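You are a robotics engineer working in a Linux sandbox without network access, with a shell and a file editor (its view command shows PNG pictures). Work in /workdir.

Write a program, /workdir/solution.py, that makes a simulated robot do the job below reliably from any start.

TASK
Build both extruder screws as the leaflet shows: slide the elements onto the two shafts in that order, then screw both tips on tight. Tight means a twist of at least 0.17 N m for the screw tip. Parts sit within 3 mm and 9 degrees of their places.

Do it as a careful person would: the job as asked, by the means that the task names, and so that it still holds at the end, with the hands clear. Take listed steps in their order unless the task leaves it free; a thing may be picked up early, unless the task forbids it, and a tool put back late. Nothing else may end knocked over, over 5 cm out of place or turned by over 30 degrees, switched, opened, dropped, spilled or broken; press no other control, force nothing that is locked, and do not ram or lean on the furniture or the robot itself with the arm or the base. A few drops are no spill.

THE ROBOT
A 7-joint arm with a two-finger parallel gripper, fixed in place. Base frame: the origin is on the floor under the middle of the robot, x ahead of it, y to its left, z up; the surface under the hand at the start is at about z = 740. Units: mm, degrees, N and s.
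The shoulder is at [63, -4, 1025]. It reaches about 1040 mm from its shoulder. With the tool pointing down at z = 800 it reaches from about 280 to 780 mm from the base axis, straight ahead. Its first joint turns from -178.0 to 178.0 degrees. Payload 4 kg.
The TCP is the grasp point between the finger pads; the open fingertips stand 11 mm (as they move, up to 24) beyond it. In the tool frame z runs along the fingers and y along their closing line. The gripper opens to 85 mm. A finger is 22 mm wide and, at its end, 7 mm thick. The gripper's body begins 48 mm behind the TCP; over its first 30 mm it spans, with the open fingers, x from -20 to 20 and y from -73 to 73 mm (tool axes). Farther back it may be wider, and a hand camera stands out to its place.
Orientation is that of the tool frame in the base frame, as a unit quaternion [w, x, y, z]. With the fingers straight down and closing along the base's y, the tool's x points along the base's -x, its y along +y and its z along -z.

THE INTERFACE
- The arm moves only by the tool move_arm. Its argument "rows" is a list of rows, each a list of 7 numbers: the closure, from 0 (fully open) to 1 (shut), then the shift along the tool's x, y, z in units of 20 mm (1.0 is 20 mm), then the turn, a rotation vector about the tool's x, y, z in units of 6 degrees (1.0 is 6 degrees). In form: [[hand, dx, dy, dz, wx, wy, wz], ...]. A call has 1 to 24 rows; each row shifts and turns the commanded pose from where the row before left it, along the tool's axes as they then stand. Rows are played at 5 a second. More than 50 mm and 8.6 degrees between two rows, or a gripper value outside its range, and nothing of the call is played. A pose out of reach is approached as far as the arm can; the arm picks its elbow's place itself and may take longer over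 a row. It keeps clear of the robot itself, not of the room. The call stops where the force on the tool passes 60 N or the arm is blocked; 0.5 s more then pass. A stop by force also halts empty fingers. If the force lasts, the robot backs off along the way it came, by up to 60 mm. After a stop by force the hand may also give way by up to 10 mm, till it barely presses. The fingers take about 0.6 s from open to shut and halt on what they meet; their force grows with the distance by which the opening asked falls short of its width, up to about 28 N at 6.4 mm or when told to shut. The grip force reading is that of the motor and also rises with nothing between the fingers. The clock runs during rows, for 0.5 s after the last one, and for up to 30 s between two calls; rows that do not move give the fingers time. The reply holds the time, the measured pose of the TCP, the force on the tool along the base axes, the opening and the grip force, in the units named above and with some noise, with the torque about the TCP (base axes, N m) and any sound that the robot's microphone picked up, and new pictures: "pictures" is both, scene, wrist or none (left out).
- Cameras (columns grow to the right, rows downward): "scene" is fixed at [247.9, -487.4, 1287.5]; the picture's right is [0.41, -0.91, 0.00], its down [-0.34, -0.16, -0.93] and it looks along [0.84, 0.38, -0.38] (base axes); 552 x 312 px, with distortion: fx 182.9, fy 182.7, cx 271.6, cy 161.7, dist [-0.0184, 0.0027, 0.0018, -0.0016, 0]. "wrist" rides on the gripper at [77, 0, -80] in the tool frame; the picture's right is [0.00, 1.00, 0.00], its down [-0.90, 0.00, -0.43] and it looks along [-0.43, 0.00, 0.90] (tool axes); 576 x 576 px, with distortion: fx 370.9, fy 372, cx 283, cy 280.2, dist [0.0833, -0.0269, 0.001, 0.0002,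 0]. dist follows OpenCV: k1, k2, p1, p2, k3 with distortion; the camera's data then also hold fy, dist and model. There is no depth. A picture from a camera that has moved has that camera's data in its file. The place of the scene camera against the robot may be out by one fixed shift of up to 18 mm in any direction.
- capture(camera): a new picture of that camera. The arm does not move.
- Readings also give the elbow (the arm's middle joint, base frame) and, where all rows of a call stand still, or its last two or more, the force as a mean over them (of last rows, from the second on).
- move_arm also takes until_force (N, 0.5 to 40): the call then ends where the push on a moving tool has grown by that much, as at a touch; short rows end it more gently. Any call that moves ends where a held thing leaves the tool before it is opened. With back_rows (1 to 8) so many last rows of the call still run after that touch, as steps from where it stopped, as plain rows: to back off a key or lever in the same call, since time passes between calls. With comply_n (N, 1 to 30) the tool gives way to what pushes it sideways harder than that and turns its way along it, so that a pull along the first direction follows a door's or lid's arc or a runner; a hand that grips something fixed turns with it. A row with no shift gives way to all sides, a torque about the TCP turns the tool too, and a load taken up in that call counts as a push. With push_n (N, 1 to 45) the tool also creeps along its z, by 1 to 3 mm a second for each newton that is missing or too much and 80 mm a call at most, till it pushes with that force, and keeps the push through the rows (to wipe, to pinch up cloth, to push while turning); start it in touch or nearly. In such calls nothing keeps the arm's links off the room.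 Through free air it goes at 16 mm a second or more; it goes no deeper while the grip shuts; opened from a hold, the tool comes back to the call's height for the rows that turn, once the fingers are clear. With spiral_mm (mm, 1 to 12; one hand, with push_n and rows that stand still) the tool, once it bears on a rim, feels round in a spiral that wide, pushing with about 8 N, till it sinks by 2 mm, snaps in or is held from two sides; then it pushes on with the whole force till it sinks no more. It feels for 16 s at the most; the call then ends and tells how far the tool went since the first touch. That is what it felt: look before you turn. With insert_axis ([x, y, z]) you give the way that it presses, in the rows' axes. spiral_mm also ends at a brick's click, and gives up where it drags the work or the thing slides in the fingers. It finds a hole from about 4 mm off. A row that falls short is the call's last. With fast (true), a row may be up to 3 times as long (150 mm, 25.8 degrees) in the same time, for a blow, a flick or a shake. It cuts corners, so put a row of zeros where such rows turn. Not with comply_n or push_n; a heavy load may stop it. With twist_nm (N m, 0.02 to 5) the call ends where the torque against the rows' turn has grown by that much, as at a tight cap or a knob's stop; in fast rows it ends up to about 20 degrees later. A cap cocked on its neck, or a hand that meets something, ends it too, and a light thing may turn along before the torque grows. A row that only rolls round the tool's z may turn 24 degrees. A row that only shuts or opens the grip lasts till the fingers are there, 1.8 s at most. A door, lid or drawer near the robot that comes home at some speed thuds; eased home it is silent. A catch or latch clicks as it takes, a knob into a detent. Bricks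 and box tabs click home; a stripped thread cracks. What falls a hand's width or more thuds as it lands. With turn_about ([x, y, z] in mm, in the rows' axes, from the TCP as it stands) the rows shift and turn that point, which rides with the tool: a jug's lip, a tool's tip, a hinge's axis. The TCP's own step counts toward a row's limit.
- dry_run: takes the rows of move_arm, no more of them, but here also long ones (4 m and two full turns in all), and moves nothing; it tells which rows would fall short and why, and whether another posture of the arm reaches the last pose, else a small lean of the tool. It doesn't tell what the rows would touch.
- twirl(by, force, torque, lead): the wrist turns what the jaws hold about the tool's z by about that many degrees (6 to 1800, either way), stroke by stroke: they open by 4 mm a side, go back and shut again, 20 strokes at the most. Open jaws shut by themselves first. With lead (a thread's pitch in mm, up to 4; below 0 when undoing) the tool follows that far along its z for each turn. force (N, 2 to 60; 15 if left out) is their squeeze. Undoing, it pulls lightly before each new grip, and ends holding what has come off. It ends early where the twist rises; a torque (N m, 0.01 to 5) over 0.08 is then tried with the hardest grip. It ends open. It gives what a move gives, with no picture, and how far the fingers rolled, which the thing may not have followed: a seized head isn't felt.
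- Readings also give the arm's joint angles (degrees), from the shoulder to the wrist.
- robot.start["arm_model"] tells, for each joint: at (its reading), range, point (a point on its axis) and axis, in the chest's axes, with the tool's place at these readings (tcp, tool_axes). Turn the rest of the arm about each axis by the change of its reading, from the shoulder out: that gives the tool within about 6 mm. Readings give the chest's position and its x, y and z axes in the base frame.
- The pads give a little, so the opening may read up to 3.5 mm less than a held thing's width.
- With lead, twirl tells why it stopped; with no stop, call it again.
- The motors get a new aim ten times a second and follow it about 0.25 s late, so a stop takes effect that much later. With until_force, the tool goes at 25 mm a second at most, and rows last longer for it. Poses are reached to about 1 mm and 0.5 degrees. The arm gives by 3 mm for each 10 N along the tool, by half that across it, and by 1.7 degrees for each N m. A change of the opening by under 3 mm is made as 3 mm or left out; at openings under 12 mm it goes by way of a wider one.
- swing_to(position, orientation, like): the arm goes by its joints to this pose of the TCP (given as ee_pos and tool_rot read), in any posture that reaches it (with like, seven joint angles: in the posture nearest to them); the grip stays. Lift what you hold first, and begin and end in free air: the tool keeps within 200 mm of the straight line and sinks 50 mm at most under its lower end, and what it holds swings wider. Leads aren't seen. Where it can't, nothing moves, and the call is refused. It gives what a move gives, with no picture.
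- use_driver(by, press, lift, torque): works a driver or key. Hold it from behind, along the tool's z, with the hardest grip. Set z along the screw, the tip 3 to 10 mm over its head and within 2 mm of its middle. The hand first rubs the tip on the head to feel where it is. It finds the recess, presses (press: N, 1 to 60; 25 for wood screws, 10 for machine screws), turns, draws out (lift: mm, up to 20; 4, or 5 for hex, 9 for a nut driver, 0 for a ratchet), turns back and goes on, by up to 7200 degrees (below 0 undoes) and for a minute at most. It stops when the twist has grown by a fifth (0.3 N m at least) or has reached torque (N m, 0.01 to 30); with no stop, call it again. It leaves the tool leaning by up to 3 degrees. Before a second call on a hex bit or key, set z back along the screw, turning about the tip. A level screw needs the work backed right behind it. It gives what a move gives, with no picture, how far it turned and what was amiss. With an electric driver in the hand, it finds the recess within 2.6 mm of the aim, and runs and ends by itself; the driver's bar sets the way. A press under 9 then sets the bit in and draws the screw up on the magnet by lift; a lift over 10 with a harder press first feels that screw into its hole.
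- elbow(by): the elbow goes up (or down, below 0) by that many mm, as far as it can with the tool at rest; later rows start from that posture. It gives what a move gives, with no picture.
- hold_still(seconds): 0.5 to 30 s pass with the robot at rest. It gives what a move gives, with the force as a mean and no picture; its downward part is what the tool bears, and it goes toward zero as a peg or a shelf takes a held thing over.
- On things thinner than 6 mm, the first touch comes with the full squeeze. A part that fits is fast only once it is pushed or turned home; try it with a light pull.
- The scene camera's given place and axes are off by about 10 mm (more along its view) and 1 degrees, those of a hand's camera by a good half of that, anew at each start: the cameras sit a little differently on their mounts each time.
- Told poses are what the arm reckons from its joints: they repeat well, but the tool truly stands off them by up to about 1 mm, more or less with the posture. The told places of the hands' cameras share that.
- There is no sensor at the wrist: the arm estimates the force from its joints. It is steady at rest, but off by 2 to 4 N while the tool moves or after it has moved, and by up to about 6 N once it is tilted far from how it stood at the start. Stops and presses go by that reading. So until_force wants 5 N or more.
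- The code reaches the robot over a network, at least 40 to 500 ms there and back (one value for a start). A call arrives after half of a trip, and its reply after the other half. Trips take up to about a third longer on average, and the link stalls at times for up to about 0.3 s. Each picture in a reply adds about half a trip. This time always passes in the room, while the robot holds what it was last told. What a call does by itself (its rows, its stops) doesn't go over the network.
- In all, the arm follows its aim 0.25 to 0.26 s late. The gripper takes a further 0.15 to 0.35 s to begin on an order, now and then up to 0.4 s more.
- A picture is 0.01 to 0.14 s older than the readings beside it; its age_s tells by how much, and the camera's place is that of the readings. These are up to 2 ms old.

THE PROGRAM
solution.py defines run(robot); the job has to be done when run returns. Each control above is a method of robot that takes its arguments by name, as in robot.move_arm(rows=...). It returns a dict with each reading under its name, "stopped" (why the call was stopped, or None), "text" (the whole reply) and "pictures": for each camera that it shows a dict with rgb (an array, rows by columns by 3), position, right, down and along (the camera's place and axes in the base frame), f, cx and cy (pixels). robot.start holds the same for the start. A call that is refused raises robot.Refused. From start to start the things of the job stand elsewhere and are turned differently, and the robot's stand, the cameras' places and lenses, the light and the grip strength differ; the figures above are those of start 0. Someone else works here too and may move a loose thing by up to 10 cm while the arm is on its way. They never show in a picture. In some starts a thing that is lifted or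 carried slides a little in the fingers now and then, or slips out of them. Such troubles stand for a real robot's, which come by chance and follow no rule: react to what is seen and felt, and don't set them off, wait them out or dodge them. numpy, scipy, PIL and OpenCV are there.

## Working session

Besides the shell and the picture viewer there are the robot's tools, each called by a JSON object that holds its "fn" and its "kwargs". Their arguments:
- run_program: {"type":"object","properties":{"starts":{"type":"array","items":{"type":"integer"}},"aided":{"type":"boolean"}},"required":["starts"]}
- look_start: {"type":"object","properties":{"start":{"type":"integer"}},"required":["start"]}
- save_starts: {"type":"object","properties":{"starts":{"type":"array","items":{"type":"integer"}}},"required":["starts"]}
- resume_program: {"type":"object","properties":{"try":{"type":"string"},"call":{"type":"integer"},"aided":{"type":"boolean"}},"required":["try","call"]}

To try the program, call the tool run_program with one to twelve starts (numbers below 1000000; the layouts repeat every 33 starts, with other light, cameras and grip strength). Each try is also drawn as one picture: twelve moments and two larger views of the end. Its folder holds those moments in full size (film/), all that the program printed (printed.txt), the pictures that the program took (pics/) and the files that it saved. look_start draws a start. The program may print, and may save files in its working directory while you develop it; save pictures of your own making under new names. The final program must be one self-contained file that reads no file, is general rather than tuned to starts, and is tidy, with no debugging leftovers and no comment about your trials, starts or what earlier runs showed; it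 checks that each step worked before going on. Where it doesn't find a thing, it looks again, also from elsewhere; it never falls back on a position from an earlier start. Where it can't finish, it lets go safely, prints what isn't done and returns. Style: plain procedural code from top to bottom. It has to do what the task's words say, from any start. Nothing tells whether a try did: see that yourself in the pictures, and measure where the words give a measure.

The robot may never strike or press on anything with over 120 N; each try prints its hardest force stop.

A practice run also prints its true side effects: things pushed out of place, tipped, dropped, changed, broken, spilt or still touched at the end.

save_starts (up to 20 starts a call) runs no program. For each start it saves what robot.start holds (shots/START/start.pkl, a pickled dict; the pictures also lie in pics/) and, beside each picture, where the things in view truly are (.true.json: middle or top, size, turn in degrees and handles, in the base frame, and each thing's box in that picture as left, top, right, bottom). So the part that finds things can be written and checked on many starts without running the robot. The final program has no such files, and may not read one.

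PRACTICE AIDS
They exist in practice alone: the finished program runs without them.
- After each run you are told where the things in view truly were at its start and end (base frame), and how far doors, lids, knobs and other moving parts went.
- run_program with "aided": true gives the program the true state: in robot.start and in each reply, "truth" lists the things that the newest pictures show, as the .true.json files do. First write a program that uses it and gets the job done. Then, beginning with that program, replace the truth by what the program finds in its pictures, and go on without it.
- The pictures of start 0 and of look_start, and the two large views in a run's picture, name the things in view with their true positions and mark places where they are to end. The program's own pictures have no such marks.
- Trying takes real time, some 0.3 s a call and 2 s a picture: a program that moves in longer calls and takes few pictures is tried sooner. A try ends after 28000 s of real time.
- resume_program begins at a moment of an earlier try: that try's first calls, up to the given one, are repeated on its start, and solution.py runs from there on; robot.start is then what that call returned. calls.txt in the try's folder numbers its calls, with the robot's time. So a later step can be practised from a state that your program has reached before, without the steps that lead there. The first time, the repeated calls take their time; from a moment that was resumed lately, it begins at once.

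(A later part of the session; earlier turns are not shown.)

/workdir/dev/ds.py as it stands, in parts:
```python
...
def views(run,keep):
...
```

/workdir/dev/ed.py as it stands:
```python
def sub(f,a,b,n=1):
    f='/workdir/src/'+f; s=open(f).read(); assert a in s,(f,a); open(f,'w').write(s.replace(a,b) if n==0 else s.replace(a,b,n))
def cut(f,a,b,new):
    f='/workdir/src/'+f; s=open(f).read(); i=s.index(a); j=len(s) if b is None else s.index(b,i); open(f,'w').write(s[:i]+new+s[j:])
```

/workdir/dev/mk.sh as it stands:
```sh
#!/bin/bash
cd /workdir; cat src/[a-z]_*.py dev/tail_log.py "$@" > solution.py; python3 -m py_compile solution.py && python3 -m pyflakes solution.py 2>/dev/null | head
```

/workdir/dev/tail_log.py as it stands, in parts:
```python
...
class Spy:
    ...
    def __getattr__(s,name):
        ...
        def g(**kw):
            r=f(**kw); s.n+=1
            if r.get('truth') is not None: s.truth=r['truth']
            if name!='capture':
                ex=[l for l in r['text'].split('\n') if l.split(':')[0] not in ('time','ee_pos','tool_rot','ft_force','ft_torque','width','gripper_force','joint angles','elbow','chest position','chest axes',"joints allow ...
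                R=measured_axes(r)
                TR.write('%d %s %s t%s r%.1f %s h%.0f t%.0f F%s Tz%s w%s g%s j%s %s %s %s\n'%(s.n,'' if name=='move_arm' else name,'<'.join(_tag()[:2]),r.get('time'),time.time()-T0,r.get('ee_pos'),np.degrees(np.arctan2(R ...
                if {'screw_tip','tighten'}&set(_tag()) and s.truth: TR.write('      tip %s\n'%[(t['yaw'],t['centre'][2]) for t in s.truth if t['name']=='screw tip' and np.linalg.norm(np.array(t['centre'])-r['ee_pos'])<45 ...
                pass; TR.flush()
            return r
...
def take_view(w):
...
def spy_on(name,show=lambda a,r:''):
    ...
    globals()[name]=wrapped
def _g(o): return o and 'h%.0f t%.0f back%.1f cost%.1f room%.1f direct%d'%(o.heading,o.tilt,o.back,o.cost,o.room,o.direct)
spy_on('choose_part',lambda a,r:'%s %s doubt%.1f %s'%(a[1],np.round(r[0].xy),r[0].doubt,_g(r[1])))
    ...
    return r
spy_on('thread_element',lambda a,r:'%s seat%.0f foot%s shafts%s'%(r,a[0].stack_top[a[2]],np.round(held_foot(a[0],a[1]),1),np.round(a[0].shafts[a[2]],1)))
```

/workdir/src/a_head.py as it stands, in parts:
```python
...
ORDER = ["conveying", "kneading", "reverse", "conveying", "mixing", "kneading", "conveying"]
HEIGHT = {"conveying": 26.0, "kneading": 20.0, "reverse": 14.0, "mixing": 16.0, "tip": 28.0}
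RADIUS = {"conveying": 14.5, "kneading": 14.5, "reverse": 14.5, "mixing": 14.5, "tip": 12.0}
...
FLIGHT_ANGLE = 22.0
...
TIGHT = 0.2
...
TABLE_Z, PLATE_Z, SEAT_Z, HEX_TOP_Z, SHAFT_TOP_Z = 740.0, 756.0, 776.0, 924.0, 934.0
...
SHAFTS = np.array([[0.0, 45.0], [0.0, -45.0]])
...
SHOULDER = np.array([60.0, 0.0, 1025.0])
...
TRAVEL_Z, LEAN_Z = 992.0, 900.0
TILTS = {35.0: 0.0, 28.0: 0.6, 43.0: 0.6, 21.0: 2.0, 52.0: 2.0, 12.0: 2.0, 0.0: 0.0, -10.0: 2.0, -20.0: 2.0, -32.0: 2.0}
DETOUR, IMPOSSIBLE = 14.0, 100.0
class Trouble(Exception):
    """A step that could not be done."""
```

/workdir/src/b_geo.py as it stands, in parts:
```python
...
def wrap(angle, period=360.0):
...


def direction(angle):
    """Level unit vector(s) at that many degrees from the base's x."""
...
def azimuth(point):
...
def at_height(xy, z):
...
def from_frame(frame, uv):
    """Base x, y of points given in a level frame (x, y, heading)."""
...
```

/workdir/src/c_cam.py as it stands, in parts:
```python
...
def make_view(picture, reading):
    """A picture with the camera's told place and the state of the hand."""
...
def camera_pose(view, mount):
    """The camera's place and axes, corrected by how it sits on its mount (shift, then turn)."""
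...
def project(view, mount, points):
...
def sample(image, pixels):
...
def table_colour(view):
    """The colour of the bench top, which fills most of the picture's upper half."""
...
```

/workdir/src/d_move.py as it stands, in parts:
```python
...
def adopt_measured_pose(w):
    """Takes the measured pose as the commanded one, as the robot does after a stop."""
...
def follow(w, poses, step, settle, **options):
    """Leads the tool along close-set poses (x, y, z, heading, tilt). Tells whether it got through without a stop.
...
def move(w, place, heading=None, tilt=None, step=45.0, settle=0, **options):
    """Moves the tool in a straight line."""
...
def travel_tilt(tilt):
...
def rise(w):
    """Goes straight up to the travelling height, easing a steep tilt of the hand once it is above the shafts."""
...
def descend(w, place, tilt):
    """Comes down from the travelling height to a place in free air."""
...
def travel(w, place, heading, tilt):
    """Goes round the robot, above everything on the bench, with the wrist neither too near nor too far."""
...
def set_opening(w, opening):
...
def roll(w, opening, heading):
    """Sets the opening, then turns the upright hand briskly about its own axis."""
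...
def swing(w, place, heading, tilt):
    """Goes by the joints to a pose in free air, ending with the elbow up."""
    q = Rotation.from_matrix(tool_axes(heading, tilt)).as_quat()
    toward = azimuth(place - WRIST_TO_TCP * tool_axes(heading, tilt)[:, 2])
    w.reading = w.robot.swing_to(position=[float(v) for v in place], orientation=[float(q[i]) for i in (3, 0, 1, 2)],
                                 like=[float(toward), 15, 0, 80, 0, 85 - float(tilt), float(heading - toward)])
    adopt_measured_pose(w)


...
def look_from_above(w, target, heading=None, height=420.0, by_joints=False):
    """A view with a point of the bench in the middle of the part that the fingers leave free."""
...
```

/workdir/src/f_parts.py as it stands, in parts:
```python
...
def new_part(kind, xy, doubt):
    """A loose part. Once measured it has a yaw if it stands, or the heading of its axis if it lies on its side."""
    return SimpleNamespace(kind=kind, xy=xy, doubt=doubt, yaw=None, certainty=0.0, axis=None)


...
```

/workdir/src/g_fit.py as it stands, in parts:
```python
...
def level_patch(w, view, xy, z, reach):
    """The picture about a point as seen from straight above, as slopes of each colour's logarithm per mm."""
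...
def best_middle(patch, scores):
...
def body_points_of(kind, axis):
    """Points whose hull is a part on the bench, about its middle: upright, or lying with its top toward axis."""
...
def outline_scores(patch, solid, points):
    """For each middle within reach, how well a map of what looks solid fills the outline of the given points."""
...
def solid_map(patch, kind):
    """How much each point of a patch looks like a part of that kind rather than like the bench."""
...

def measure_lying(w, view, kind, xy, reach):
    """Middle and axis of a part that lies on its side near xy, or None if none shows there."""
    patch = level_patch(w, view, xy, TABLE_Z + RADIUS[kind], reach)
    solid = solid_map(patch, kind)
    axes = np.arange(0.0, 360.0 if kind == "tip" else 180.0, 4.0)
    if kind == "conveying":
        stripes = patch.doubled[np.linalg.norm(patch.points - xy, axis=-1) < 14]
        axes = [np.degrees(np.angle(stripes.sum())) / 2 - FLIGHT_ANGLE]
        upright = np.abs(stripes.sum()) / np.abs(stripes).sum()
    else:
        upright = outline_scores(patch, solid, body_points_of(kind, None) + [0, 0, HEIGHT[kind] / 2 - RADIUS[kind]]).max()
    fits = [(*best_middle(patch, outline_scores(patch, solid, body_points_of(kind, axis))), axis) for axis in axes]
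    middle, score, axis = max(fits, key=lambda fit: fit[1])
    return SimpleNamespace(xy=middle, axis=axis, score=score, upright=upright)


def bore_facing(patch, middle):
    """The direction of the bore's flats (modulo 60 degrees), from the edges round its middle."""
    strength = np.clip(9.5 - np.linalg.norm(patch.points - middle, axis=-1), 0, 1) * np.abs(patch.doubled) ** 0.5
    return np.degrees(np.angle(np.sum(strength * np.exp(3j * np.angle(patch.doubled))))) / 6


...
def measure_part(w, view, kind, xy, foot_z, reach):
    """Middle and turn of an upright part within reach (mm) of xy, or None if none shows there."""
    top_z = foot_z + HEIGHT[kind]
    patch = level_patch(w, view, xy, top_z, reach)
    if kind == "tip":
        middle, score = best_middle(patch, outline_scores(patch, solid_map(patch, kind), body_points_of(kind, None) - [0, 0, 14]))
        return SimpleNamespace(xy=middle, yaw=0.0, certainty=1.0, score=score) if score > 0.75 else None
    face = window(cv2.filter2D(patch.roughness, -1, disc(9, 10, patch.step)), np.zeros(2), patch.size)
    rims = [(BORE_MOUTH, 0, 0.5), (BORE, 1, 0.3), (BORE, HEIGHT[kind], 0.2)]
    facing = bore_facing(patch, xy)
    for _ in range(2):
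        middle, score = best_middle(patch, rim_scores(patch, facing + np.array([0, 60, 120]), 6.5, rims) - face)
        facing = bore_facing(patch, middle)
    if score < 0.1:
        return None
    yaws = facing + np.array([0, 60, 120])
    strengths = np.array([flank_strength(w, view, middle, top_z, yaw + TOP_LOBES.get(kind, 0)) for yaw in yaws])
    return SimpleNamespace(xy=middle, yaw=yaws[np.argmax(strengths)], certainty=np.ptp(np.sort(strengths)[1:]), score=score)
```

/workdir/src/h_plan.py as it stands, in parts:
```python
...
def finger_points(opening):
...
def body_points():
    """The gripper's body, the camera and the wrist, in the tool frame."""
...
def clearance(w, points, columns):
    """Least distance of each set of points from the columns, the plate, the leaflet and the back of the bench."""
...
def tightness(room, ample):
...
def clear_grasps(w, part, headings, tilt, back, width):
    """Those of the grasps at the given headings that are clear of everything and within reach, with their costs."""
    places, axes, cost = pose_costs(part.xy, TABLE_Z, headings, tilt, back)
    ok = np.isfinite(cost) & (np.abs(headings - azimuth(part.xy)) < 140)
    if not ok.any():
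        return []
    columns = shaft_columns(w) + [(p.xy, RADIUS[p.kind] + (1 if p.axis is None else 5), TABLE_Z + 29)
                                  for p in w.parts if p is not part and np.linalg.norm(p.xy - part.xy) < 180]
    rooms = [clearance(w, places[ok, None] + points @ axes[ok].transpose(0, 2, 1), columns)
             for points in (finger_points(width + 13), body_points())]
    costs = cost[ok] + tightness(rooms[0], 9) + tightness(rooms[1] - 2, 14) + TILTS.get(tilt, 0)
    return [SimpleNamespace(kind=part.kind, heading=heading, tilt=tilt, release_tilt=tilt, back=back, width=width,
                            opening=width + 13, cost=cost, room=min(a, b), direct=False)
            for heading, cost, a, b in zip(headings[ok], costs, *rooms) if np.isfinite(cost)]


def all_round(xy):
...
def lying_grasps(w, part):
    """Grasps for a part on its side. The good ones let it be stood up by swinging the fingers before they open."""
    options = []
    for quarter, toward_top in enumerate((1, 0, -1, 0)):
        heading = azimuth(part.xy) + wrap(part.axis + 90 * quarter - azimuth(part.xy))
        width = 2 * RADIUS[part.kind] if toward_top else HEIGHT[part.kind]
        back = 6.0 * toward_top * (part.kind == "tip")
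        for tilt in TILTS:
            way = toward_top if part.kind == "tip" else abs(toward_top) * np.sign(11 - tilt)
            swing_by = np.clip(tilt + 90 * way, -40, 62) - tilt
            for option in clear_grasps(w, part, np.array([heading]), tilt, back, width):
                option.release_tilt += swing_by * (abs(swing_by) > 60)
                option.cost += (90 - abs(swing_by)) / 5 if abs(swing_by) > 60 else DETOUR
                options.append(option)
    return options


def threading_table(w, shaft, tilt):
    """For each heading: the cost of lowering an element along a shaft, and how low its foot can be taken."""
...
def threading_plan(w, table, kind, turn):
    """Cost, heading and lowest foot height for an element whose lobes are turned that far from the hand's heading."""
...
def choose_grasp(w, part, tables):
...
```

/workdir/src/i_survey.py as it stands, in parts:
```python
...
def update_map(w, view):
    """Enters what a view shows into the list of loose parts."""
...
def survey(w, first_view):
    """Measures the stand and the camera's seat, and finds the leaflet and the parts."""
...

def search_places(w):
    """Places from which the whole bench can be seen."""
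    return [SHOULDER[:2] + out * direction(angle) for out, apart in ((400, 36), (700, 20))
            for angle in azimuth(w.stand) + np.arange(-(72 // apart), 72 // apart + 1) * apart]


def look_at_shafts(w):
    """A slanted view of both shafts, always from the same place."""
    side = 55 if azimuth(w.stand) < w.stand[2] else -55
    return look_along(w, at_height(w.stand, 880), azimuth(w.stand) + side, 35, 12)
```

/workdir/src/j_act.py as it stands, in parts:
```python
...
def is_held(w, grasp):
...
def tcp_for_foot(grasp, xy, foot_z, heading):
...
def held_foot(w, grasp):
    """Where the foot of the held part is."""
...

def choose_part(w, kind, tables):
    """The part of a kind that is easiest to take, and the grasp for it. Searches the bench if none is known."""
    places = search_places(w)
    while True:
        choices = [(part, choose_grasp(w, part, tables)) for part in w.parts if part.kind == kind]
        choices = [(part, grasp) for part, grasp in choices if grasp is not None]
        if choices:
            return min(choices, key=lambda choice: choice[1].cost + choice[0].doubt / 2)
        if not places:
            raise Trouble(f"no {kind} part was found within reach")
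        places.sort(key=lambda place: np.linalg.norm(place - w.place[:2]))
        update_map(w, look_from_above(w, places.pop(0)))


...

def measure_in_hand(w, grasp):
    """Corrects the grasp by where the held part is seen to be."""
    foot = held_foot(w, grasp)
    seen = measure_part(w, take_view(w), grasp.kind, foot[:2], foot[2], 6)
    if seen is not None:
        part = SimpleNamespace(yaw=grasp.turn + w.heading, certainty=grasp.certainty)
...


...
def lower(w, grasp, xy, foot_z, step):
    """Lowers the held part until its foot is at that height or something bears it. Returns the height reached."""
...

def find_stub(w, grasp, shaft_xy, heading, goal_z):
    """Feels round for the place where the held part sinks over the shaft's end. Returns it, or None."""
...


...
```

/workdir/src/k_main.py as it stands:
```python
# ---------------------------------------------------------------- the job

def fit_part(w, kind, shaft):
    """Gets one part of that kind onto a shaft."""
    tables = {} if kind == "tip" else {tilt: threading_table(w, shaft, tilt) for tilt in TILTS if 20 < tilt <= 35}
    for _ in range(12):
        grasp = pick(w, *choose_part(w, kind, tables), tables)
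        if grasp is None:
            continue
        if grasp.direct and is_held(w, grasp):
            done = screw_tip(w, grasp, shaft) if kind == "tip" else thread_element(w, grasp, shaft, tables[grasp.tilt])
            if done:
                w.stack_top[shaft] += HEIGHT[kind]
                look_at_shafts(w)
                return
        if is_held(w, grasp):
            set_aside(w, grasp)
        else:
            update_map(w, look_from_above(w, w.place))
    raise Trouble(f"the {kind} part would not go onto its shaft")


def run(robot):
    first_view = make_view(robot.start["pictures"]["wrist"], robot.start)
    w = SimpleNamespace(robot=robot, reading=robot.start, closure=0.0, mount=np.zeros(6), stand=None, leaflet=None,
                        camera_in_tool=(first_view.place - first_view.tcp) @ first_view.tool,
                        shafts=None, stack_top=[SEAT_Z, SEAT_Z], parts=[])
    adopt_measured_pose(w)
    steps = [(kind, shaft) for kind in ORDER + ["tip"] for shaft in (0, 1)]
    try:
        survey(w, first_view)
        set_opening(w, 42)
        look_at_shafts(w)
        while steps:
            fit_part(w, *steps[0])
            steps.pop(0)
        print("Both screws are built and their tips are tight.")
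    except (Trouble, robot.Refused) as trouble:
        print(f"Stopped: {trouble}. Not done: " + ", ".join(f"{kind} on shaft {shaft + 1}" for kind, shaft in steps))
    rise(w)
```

```bash
cd /workdir && cat > dev/t37.py <<'E'
from ds import *
def band(v,xy,z0,z1):
    pl,_=camera_pose(v,v.w.mount); a=np.degrees(np.arctan2(*(pl[:2]-xy)[::-1]))
    z=np.arange(z0,z1,1.); P=at_height(np.broadcast_to(xy+11*direction(a+np.arange(-70,71,5)),(len(z),29,2)),z[:,None])
    return np.log(sample(v.blur,project(v,v.w.mount,P))/v.white+.08)
tops=np.r_[776,776+np.cumsum([HEIGHT[k] for k in ORDER+['tip']])]; R={}
for run in sorted(glob.glob('runs/026_*')):
    V=list(views(run,lambda v:'look_at_shafts' in v.tag))
    for v in V: v.blur=cv2.GaussianBlur(v.rgb,(0,0),1.5); v.white=table_colour(v); v.rgb=None
    for a,b in zip(V,V[1:]):
        for sh in (0,1):
            xy=from_frame(a.stand,SHAFTS[sh]); z0=a.stack_top[sh]; i=int(np.argmin(np.abs(tops-z0)))
            if i>7: continue
            D=np.abs(band(b,xy,770,965)-band(a,xy,770,965)).max(-1)
            R.setdefault((i,b.stack_top[sh]>z0),[]).append(D)
pickle.dump(R,open('dev/diffs.pkl','wb'))
rows=[]
for pos in (True,False):
    cols=[]
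    for i in range(8):
        P=np.array([np.percentile(D,70,axis=1) for D in R[i,pos]][:24]).T
        P=np.pad(P,((0,0),(0,25-P.shape[1])))
        im=cv2.applyColorMap((np.clip(P/1.0,0,1)*255).astype(np.uint8),cv2.COLORMAP_JET)
        im[int(tops[i])-770,::2]=255; im[int(tops[i+1])-770,::2]=255
        cols.append(im[::-1])
    rows.append(np.hstack(cols))
cv2.imwrite('dev/o.png',cv2.resize(np.vstack(rows),None,fx=5,fy=2,interpolation=cv2.INTER_NEAREST))
E
python3 dev/t37.py
```

```text
(no output)
```

View /workdir/dev/o.png

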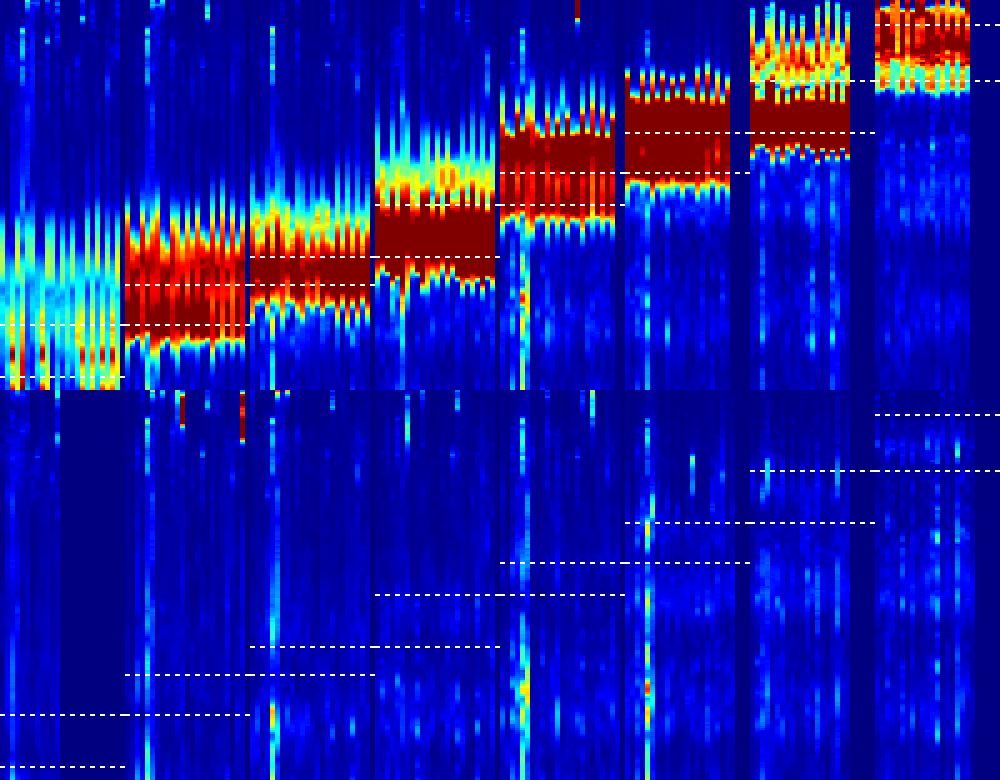

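```bash
cd /workdir && cp -r src /tmp/src_bak1 && cat > /tmp/e1.py <<'E'
import sys; sys.path.insert(0,'/workdir/dev')
from ed import *
cut('g_fit.py','def measure_lying','def bore_facing','''def measure_lying(w, view, kind, xy, reach):
    """Middle and axis of a part that lies on its side near xy, or None if none shows there."""
    patch = level_patch(w, view, xy, TABLE_Z + RADIUS[kind], reach)
    solid = solid_map(patch, kind)
    if kind == "conveying":
        flights = patch.doubled[np.linalg.norm(patch.points - xy, axis=-1) < 14]
        if np.abs(flights.sum()) < 0.3 * np.abs(flights).sum():
            return None
        axes, least = [np.degrees(np.angle(flights.sum())) / 2 - FLIGHT_ANGLE], 0.55
    else:
        standing = body_points_of(kind, None) + [0, 0, HEIGHT[kind] / 2 - RADIUS[kind]]
        axes = np.arange(0.0, 360.0 if kind == "tip" else 180.0, 4.0)
        least = max(0.7, outline_scores(patch, solid, standing).max() - 0.02)
    fits = [(*best_middle(patch, outline_scores(patch, solid, body_points_of(kind, axis))), axis) for axis in axes]
    middle, score, axis = max(fits, key=lambda fit: fit[1])
    return SimpleNamespace(xy=middle, axis=axis) if score > least else None


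''')
sub('g_fit.py','''        middle, score = best_middle(patch, outline_scores(patch, solid_map(patch, kind), body_points_of(kind, None) - [0, 0, 14]))
        return SimpleNamespace(xy=middle, yaw=0.0, certainty=1.0, score=score) if score > 0.75 else None
''','''        outline = body_points_of(kind, None) - [0, 0, HEIGHT[kind] / 2]
        middle, score = best_middle(patch, outline_scores(patch, solid_map(patch, kind), outline))
        return SimpleNamespace(xy=middle, yaw=0.0, certainty=1.0, bore=0.0) if score > 0.75 else None
''')
sub('g_fit.py','''    return SimpleNamespace(xy=middle, yaw=yaws[np.argmax(strengths)], certainty=np.ptp(np.sort(strengths)[1:]), score=score)
''','''    certainty = np.ptp(np.sort(strengths)[1:])
    return SimpleNamespace(xy=middle, yaw=yaws[np.argmax(strengths)], certainty=certainty, bore=score)


def note_sighting(part, seen):
    """Takes over a new measurement, but keeps the lobes of an earlier one that showed them more clearly."""
    same_flats = part.yaw is not None and abs(wrap(seen.yaw - part.yaw, 60)) < 12
    if same_flats and part.certainty > seen.certainty:
        part.xy, part.yaw = seen.xy, part.yaw + wrap(seen.yaw - part.yaw, 60)
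    else:
        part.xy, part.yaw, part.certainty = seen.xy, seen.yaw, seen.certainty


def inspect_part(w, view, part):
    """Measures a part on the bench, whether it stands or lies. Tells whether it shows."""
    standing = measure_part(w, view, part.kind, part.xy, TABLE_Z, 7)
    lying = None if standing and standing.bore > 0.19 else measure_lying(w, view, part.kind, part.xy, 9)
    if lying:
        part.xy, part.axis, part.yaw = lying.xy, lying.axis, None
    elif standing:
        part.axis = None
        note_sighting(part, standing)
    return bool(lying or standing)


def new_foot_on_shaft(w, before, after, shaft):
    """The foot height of what has come onto a shaft between two views from one place; None if nothing has."""
    seat, xy = w.stack_top[shaft], w.shafts[shaft]
    zs = np.arange(seat, SHAFT_TOP_Z + 2)
    facing = np.degrees(np.arctan2(after.place[1] - xy[1], after.place[0] - xy[0]))
    ring = xy + 11 * direction(facing + np.arange(-70, 71, 5))
    points = at_height(np.broadcast_to(ring, (len(zs), *ring.shape)), zs[:, None])
    old, new = (sample(cv2.GaussianBlur(view.rgb, (0, 0), 1.5), project(view, w.mount, points)) / table_colour(view)
                for view in (before, after))
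    change = np.percentile(np.abs(np.log((new + 0.08) / (old + 0.08))).max(-1), 70, axis=1)
    changed = np.flatnonzero(np.convolve(change > (0.22 if seat == SEAT_Z else 0.45), np.ones(12), "valid") == 12)
    if not len(changed):
        return None
    return seat if changed[0] < 3 else min(zs[changed[0]] + 8, HEX_TOP_Z)


''')
sub('f_parts.py','return SimpleNamespace(kind=kind, xy=xy, doubt=doubt, yaw=None, certainty=0.0, axis=None)','return SimpleNamespace(kind=kind, xy=xy, doubt=doubt, yaw=None, certainty=0.0, axis=None, failed=[])')
sub('h_plan.py','''    rooms = [clearance(w, places[ok, None] + points @ axes[ok].transpose(0, 2, 1), columns)
             for points in (finger_points(width + 13), body_points())]
    costs = cost[ok] + tightness(rooms[0], 9) + tightness(rooms[1] - 2, 14) + TILTS.get(tilt, 0)
    return [SimpleNamespace(kind=part.kind, heading=heading, tilt=tilt, release_tilt=tilt, back=back, width=width,
                            opening=width + 13, cost=cost, room=min(a, b), direct=False)
            for heading, cost, a, b in zip(headings[ok], costs, *rooms) if np.isfinite(cost)]
''','''    opening = width + (13 if part.axis is None else 19)
    fingers, body = (clearance(w, places[ok, None] + points @ axes[ok].transpose(0, 2, 1), columns)
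                     for points in (finger_points(opening), body_points()))
    costs = cost[ok] + tightness(fingers, 9) + tightness(body - 2, 14) + TILTS.get(tilt, 0)
    for failed in part.failed:
        costs += np.maximum(6 - np.hypot(headings[ok] - failed.heading, tilt - failed.tilt) / 6, 0)
    return [SimpleNamespace(kind=part.kind, heading=heading, tilt=tilt, release_tilt=tilt, back=back, width=width,
                            opening=opening, cost=cost, direct=False)
            for heading, cost in zip(headings[ok], costs) if np.isfinite(cost)]
''')
sub('h_plan.py','''            for option in clear_grasps(w, part, np.array([heading]), tilt, back, width):
                option.release_tilt += swing_by * (abs(swing_by) > 60)
                option.cost += (90 - abs(swing_by)) / 5 if abs(swing_by) > 60 else DETOUR
''','''            for option in clear_grasps(w, part, heading + np.arange(-20, 21, 5), tilt, back, width):
                option.release_tilt += swing_by * (abs(swing_by) > 60)
                option.cost += (90 - abs(swing_by)) / 5 if abs(swing_by) > 60 else DETOUR
                option.cost += ((option.heading - heading) / 8) ** 2
''')
sub('d_move.py','''    w.reading = w.robot.swing_to(position=[float(v) for v in place], orientation=[float(q[i]) for i in (3, 0, 1, 2)],
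                                 like=[float(toward), 15, 0, 80, 0, 85 - float(tilt), float(heading - toward)])
    adopt_measured_pose(w)
''','''    try:
        w.reading = w.robot.swing_to(position=place.tolist(), orientation=np.roll(q, 1).tolist(),
                                     like=[float(toward), 15, 0, 80, 0, 85 - float(tilt), float(heading - toward)])
    except w.robot.Refused:
        return
    adopt_measured_pose(w)
''')
cut('i_survey.py','def search_places','def look_at_shafts','''def search_places(w):
    """Places from which the whole bench can be seen, each with the hand's heading."""
    ahead = azimuth(w.stand)
    places = [SHOULDER[:2] + out * direction(angle) for out, apart in ((400, 36), (700, 20))
              for angle in ahead + np.arange(-(72 // apart), 72 // apart + 1) * apart]
    places += list(from_frame(w.stand, [(-90, 0), (100, 0), (0, 140), (0, -140)]))
    return [(place, azimuth(place) + turn) for place in places for turn in (0, 45 * np.sign(ahead - azimuth(place) + 0.1))]


''')
cut('j_act.py','def choose_part','def measure_in_hand','''def choose_part(w, kind, tables, unsearched):
    """The part of a kind that is easiest to take, and the grasp for it. Searches the bench while none is at hand."""
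    while True:
        choices = [(part, choose_grasp(w, part, tables)) for part in w.parts if part.kind == kind and len(part.failed) < 6]
        best = min([(part, grasp) for part, grasp in choices if grasp is not None], default=None,
                   key=lambda choice: choice[1].cost + choice[0].doubt / 2 + 8 * len(choice[0].failed))
        if best and (len(best[0].failed) < 2 or not unsearched):
            return best
        if not unsearched:
            raise Trouble(f"no {kind} part was found within reach")
        unsearched.sort(key=lambda look: np.linalg.norm(look[0] - w.place[:2]) + 30 * abs(look[1] - azimuth(look[0])))
        update_map(w, look_from_above(w, *unsearched.pop(0)))


def hover(w, grasp, xy):
    above = at_height(tcp_for_foot(grasp, xy, TABLE_Z, grasp.heading), TRAVEL_Z)
    return travel(w, above, grasp.heading, travel_tilt(grasp.tilt))


def come_near(w, grasp, xy):
    """Brings the hand to a little above the place of a grasp."""
    return hover(w, grasp, xy) and descend(w, tcp_for_foot(grasp, xy, TABLE_Z + 45, grasp.heading), grasp.tilt)


def pick(w, part, grasp, tables):
    """Takes a part off the bench. Returns the grasp that holds it, or None if the part wasn't taken."""
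    rise(w)
    set_opening(w, grasp.opening)
    hover(w, grasp, part.xy)
    view = take_view(w)
    update_map(w, view)
    if not (any(p is part for p in w.parts) and part.kind == grasp.kind and inspect_part(w, view, part)):
        return None
    grasp = choose_grasp(w, part, tables)
    if grasp is None:
        return None
    set_opening(w, grasp.opening)
    if not come_near(w, grasp, part.xy):
        return None
    if part.axis is None:
        seen = measure_part(w, take_view(w), part.kind, part.xy, TABLE_Z, 6)
        if seen is None:
            return None
        note_sighting(part, seen)
        grasp.turn, grasp.certainty = part.yaw - grasp.heading, part.certainty
    approach = [[*tcp_for_foot(grasp, part.xy, TABLE_Z + z, grasp.heading), grasp.heading, grasp.tilt] for z in (34, 0)]
    if not follow(w, np.array([[*w.place, w.heading, w.tilt]] + approach), 5, 1, until_force=8):
        return None
    set_opening(w, 0)
    if not is_held(w, grasp):
        set_opening(w, grasp.opening)
        return None
    w.parts = [p for p in w.parts if p is not part]
    rise(w)
    return grasp


def set_aside(w, grasp):
    """Stands the held part on an open piece of the bench, where it can be taken in any way."""
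    spots = np.array([SHOULDER[:2] + out * direction(azimuth(w.stand) + angle)
                      for out in range(400, 581, 20) for angle in range(-40, 41, 2)])
    others = np.array([part.xy for part in w.parts] + [SHOULDER[:2]])
    free = np.linalg.norm(spots[:, None] - others, axis=-1).min(1)
    off_stand = np.linalg.norm(spots[:, None] - from_frame(w.stand, SHAFTS), axis=-1).min(1)
    score = np.minimum(free, 90) + np.minimum(off_stand, 170) - np.linalg.norm(spots - w.place[:2], axis=1) / 20
    while np.isfinite(score.max()):
        part = new_part(grasp.kind, spots[np.argmax(score)], 5.0)
        score[np.linalg.norm(spots - part.xy, axis=1) < 40] = -np.inf
        options = clear_grasps(w, part, all_round(part.xy), grasp.release_tilt, grasp.back, grasp.width)
        release = min(options, key=lambda option: option.cost, default=None)
        if release and come_near(w, release, part.xy) and lower(w, release, part.xy, TABLE_Z - 1, 3) < TABLE_Z + 12:
            set_opening(w, release.opening)
            w.parts.append(part)
        if not is_held(w, grasp):
            return
    raise Trouble("no free place was found to set a part down")


''')
cut('j_act.py','def find_stub',None,'''def go_over_shaft(w, grasp, shaft, heading):
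    return travel(w, at_height(tcp_for_foot(grasp, w.shafts[shaft], 0, heading), TRAVEL_Z), heading, grasp.tilt)


def is_over_shaft(w, grasp, shaft):
    return np.linalg.norm(held_foot(w, grasp)[:2] - w.shafts[shaft]) < 25


def find_shaft_end(w, grasp, shaft, heading):
    """Feels round for the place where the held element sinks over the shaft's end. Tells whether it did."""
    for offset in [(0, 0), (2.5, 0), (-2.5, 0), (0, 2.5), (0, -2.5), (5, 0), (-5, 0)]:
        xy = from_frame(np.array([*w.shafts[shaft], heading]), offset)
        above = tcp_for_foot(grasp, xy, SHAFT_TOP_Z + 7, heading)
        if not (is_held(w, grasp) and move(w, above, heading, step=20, settle=1)):
            return False
        if lower(w, grasp, xy, HEX_TOP_Z - 16, 2) < SHAFT_TOP_Z - 3.5:
            return True
        move(w, w.place + [0, 0, 7])
    return False


def slide_down(w, grasp, shaft, heading, depth):
    """Works the held element from the shaft's end onto the hexagon and down it. Tells whether it went on."""
    seat = w.stack_top[shaft]
    for twist in (0, 8, -8, 16, -16, 24, -24):
        foot = held_foot(w, grasp)
        if foot[2] < HEX_TOP_Z - 9 or not is_held(w, grasp):
            break
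        move(w, tcp_for_foot(grasp, foot, foot[2] + 1, heading + twist), heading + twist)
        lower(w, grasp, foot[:2], HEX_TOP_Z - 22, 2)
    foot = held_foot(w, grasp)
    if foot[2] > HEX_TOP_Z - 9 or not is_held(w, grasp):
        return False
    lower(w, grasp, foot[:2], max(depth, seat + 6), 5)
    w.shafts[shaft] = (w.shafts[shaft] + held_foot(w, grasp)[:2]) / 2
    if depth <= seat:
        lower(w, grasp, foot[:2], seat - 8, 2)
    set_opening(w, grasp.opening)
    return True


def grip_on_shaft(w, grasp, shaft, heading, foot_z):
    """Takes hold again of a part that hangs on a shaft. Tells whether it is held."""
    rise(w)
    set_opening(w, grasp.opening)
    go_over_shaft(w, grasp, shaft, heading)
    lower(w, grasp, w.shafts[shaft], foot_z, 5)
    set_opening(w, 0)
    if not is_held(w, grasp):
        set_opening(w, grasp.opening)
    return is_held(w, grasp)


def thread_element(w, grasp, shaft, table):
    """Slides the held element down a shaft and looks whether it has landed. Tells whether it is in place."""
    measure_in_hand(w, grasp)
    _, heading, depth = threading_plan(w, table, grasp.kind, grasp.turn)
    go_over_shaft(w, grasp, shaft, heading)
    went_on = find_shaft_end(w, grasp, shaft, heading) and slide_down(w, grasp, shaft, heading, depth)
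    for _ in range(3):
        if is_held(w, grasp) or not is_over_shaft(w, grasp, shaft):
            return False
        view = look_at_shafts(w)
        foot_z = new_foot_on_shaft(w, w.shafts_view, view, shaft)
        if foot_z is None and not went_on:
            return False
        if foot_z is None or foot_z == w.stack_top[shaft]:
            w.shafts_view = view
            return True
        if grip_on_shaft(w, grasp, shaft, heading, max(foot_z, depth)):
            went_on = slide_down(w, grasp, shaft, heading, depth)
    raise Trouble(f"a {grasp.kind} element hangs on shaft {shaft + 1}")


# ---------------------------------------------------------------- the tips

def holds_against_pull(w):
    """Whether the gripped tip stays put under a light pull."""
    start, before = w.place, w.robot.hold_still(seconds=0.5)["ft_force"][2]
    move(w, start + [0, 0, 6], step=3)
    pull = before - w.reading["ft_force"][2]
    move(w, start, step=3)
    return pull > 4


def start_thread(w, grasp, shaft):
    """Sets the held tip on the shaft's end and gives it a first turn. Tells whether the thread has taken."""
    xy, ahead = w.shafts[shaft], azimuth(w.shafts[shaft])
    go_over_shaft(w, grasp, shaft, ahead + 80)
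    if is_held(w, grasp) and move(w, tcp_for_foot(grasp, xy, SHAFT_TOP_Z + 7, w.heading), step=20, settle=1):
        if lower(w, grasp, xy, HEX_TOP_Z - 4, 2) > SHAFT_TOP_Z - 3.5 and is_held(w, grasp):
            w.reading = w.robot.move_arm(rows=[[w.closure, 0, 0, 0, 0, 0, 0]] * 2, push_n=8, spiral_mm=4)
            adopt_measured_pose(w)
    if not is_held(w, grasp):
        if not (is_over_shaft(w, grasp, shaft) and grip_on_shaft(w, grasp, shaft, ahead + 80, HEX_TOP_Z + 4)):
            return False
    move(w, w.place - [0, 0, 2.5], ahead - 80, 0.0)
    return is_held(w, grasp) and holds_against_pull(w)


def regrip_tip(w, grasp, shaft, heading):
    """Lets go of the tip, turns the hand back to that heading and centres it."""
    roll(w, grasp.opening, heading)
    move(w, tcp_for_foot(grasp, w.shafts[shaft], HEX_TOP_Z + 0.5, heading), heading, 0.0)


def screw_tip(w, grasp, shaft):
    """Screws the held tip onto a shaft until the twist shows it tight. Tells whether it went on."""
    measure_in_hand(w, grasp)
    if not start_thread(w, grasp, shaft):
        return False
    ahead, grasp.back = azimuth(w.shafts[shaft]), 0.0
    for _ in range(8):
        regrip_tip(w, grasp, shaft, ahead + 120)
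        roll(w, 0, ahead - 120)
        if not is_held(w, grasp):
            return False
    for limit in [{}] + [{"twist_nm": TIGHT}] * 8:
        regrip_tip(w, grasp, shaft, ahead + 50)
        set_opening(w, 0)
        move(w, w.place, ahead - 50, **limit)
        if "torque grew" in (w.reading["stopped"] or ""):
            break
    else:
        w.doubts.append(f"the tip of shaft {shaft + 1} was not felt to be tight")
    set_opening(w, grasp.opening)
    return True


''')
open('/workdir/src/k_main.py','w').write('''# ---------------------------------------------------------------- the job

def fit_part(w, kind, shaft):
    """Gets one part of that kind onto a shaft."""
    tables = {} if kind == "tip" else {tilt: threading_table(w, shaft, tilt) for tilt in TILTS if 20 < tilt <= 35}
    unsearched = search_places(w)
    for _ in range(20):
        part, plan = choose_part(w, kind, tables, unsearched)
        grasp = pick(w, part, plan, tables)
        if grasp is None:
            part.failed.append(plan)
            continue
        if grasp.direct and is_held(w, grasp):
            if screw_tip(w, grasp, shaft) if kind == "tip" else thread_element(w, grasp, shaft, tables[grasp.tilt]):
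                w.stack_top[shaft] += HEIGHT[kind]
                return
        if is_held(w, grasp):
            set_aside(w, grasp)
        if w.closure == 1:
            update_map(w, look_from_above(w, w.place))
        unsearched = search_places(w)
    raise Trouble(f"the {kind} part would not go onto its shaft")


def stand_clear(w):
    """Sets down whatever the hand still holds, and lifts the hand."""
    if w.closure == 1 and w.reading["width"] > 5:
        move(w, at_height(w.place, TABLE_Z + 20), step=5, until_force=8)
        set_opening(w, w.reading["width"] + 13)
    rise(w)


def run(robot):
    first_view = make_view(robot.start["pictures"]["wrist"], robot.start)
    w = SimpleNamespace(robot=robot, reading=robot.start, closure=0.0, mount=np.zeros(6), stand=None, leaflet=None,
                        camera_in_tool=(first_view.place - first_view.tcp) @ first_view.tool,
                        shafts=None, shafts_view=None, stack_top=[SEAT_Z, SEAT_Z], parts=[], doubts=[])
    adopt_measured_pose(w)
    steps = [(kind, shaft) for kind in ORDER + ["tip"] for shaft in (0, 1)]
    try:
        survey(w, first_view)
        set_opening(w, 42)
        w.shafts_view = look_at_shafts(w)
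        while steps:
            fit_part(w, *steps[0])
            steps.pop(0)
    except (Trouble, robot.Refused) as trouble:
        print(f"Stopped: {trouble}.")
    stand_clear(w)
    undone = [f"{kind} on shaft {shaft + 1}" for kind, shaft in steps] + w.doubts
    print("Not done: " + "; ".join(undone) if undone else "Both screws are built and their tips are tight.")
''')
s=open('/workdir/dev/tail_log.py').read()
s=s.replace("'h%.0f t%.0f back%.1f cost%.1f room%.1f direct%d'%(o.heading,o.tilt,o.back,o.cost,o.room,o.direct)","'h%.0f t%.0f->%.0f back%.1f cost%.1f direct%d'%(o.heading,o.tilt,o.release_tilt,o.back,o.cost,o.direct)").replace('r.score','r.bore')
s=s.replace("spy_on('thread_element'","spy_on('new_foot_on_shaft',lambda a,r:'%s seat%.0f'%(r,a[0].stack_top[a[3]]))\nspy_on('measure_lying',lambda a,r:'%s'%(r,))\nspy_on('start_thread',lambda a,r:r)\nspy_on('slide_down'")
s=s.replace("{'screw_tip','tighten'}","{'screw_tip','start_thread'}")
open('/workdir/dev/tail_log.py','w').write(s)
E
python3 /tmp/e1.py && dev/mk.sh && grep -n "stopped in row.*torque" runs/026_start0/trace.txt | head -2 | cut -c1-330; grep -h -o "{'twist_nm': 0.2} .*" runs/026_*/trace.txt | cut -c1-70 | sort | uniq -c; grep -h "screw_tip<fit_part" runs/026_*/trace.txt | grep -v twist_nm | grep stopped | cut -c1-200 | head
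```

```text
495:353  screw_tip<fit_part t738.4 r739.4 [590.9, 46.4, 950.4] h46 t-0 F[1.0, -1.4, -1.5] Tz0.08 w23.6 g27.5 j[-25, 50, -64, 75, 44, 82, 9] {'twist_nm': 0.2} stopped in row 3: the torque grew by the amount asked; the commanded pose is now the measured one ['stopped in row 3: the torque grew by the amount asked; the commanded pos
612:420  screw_tip<fit_part t902.7 r949.3 [590.7, -44.0, 950.7] h36 t0 F[1.3, -0.9, -2.0] Tz-0.1 w23.9 g27.8 j[-36, 50, -66, 75, 45, 82, 8] {'twist_nm': 0.2} stopped in row 3: the torque grew by the amount asked; the commanded pose is now the measured one ['stopped in row 3: the torque grew by the amount asked; the commanded pos
      1 {'twist_nm': 0.2}  
     10 {'twist_nm': 0.2} stopped in row 2: the torque grew by the amount aske
      6 {'twist_nm': 0.2} stopped in row 3: the torque grew by the amount aske
      1 {'twist_nm': 0.2} stopped in row 4: the torque grew by the amount aske
      2 {'twist_nm': 0.2} stopped in row 5: the torque grew by the amount aske
```

```bash
cd /workdir && cat > /tmp/e2.py <<'E'
import sys; sys.path.insert(0,'/workdir/dev')
from ed import *
sub('i_survey.py','''    side = 55 if''','''    rise(w)
    set_opening(w, 42)
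    side = 55 if''')
sub('k_main.py','''        set_opening(w, 42)
''','')
sub('k_main.py','''        if is_held(w, grasp):
            set_aside(w, grasp)
        if w.closure == 1:
            update_map''','''        if not (is_held(w, grasp) and set_aside(w, grasp)):
            update_map''')
sub('j_act.py','''            w.parts.append(part)
        if not is_held(w, grasp):
            return
''','''            w.parts.append(part)
            return True
        if not is_held(w, grasp):
            return False
''')
sub('j_act.py','''where it can be taken in any way."""''','''where it can be taken in any way. False if it got lost."""''')
sub('j_act.py','''        roll(w, 0, ahead - 120)
        if not is_held(w, grasp):''','''        roll(w, 0, ahead - 120)
        if w.reading["width"] < 5:''')
E
python3 /tmp/e2.py; cat > dev/e_lay2.py <<'E'

_survey=survey
def survey(w,first_view):
    global choose_grasp, all_round
    _survey(w,first_view); rng=np.random.default_rng(int(abs(first_view.rgb.mean())*100))
    _cg,_all=choose_grasp,all_round
    def choose_grasp(w,part,tables):
        O=[o for t in (-32.,52.) for o in clear_grasps(w,part,_all(part.xy),t,0.,2*RADIUS[part.kind])]
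        for o in O: o.release_tilt=o.tilt+(90 if o.tilt<0 else -90)
        return min(O,key=lambda o:o.cost,default=None)
    def all_round(xy): return azimuth(xy)+np.array([rng.uniform(-100,100)])
    for kind in ['conveying','kneading','tip','reverse','mixing','conveying','tip']:
        c=[(p,choose_grasp(w,p,{})) for p in w.parts if p.kind==kind and not getattr(p,'laid',0)]
        c=[x for x in c if x[1] and x[1].cost<6]
        if not c: continue
        part,g=min(c,key=lambda x:np.linalg.norm(x[0].xy-[480,0]))
        g=pick(w,part,g,{})
        if not g or not is_held(w,g): continue
        if set_aside(w,g): w.parts[-1].laid=1; TR.write('   # LAID %s %s\n'%(kind,w.parts[-1].xy.round()))
    choose_grasp,all_round=_cg,_all
    w.parts=[]; TR.write('   # HARNESS END\n')
    _survey(w,look_from_above(w,w.stand))
E
dev/mk.sh dev/e_lay2.py
```

```text
(no output)
```

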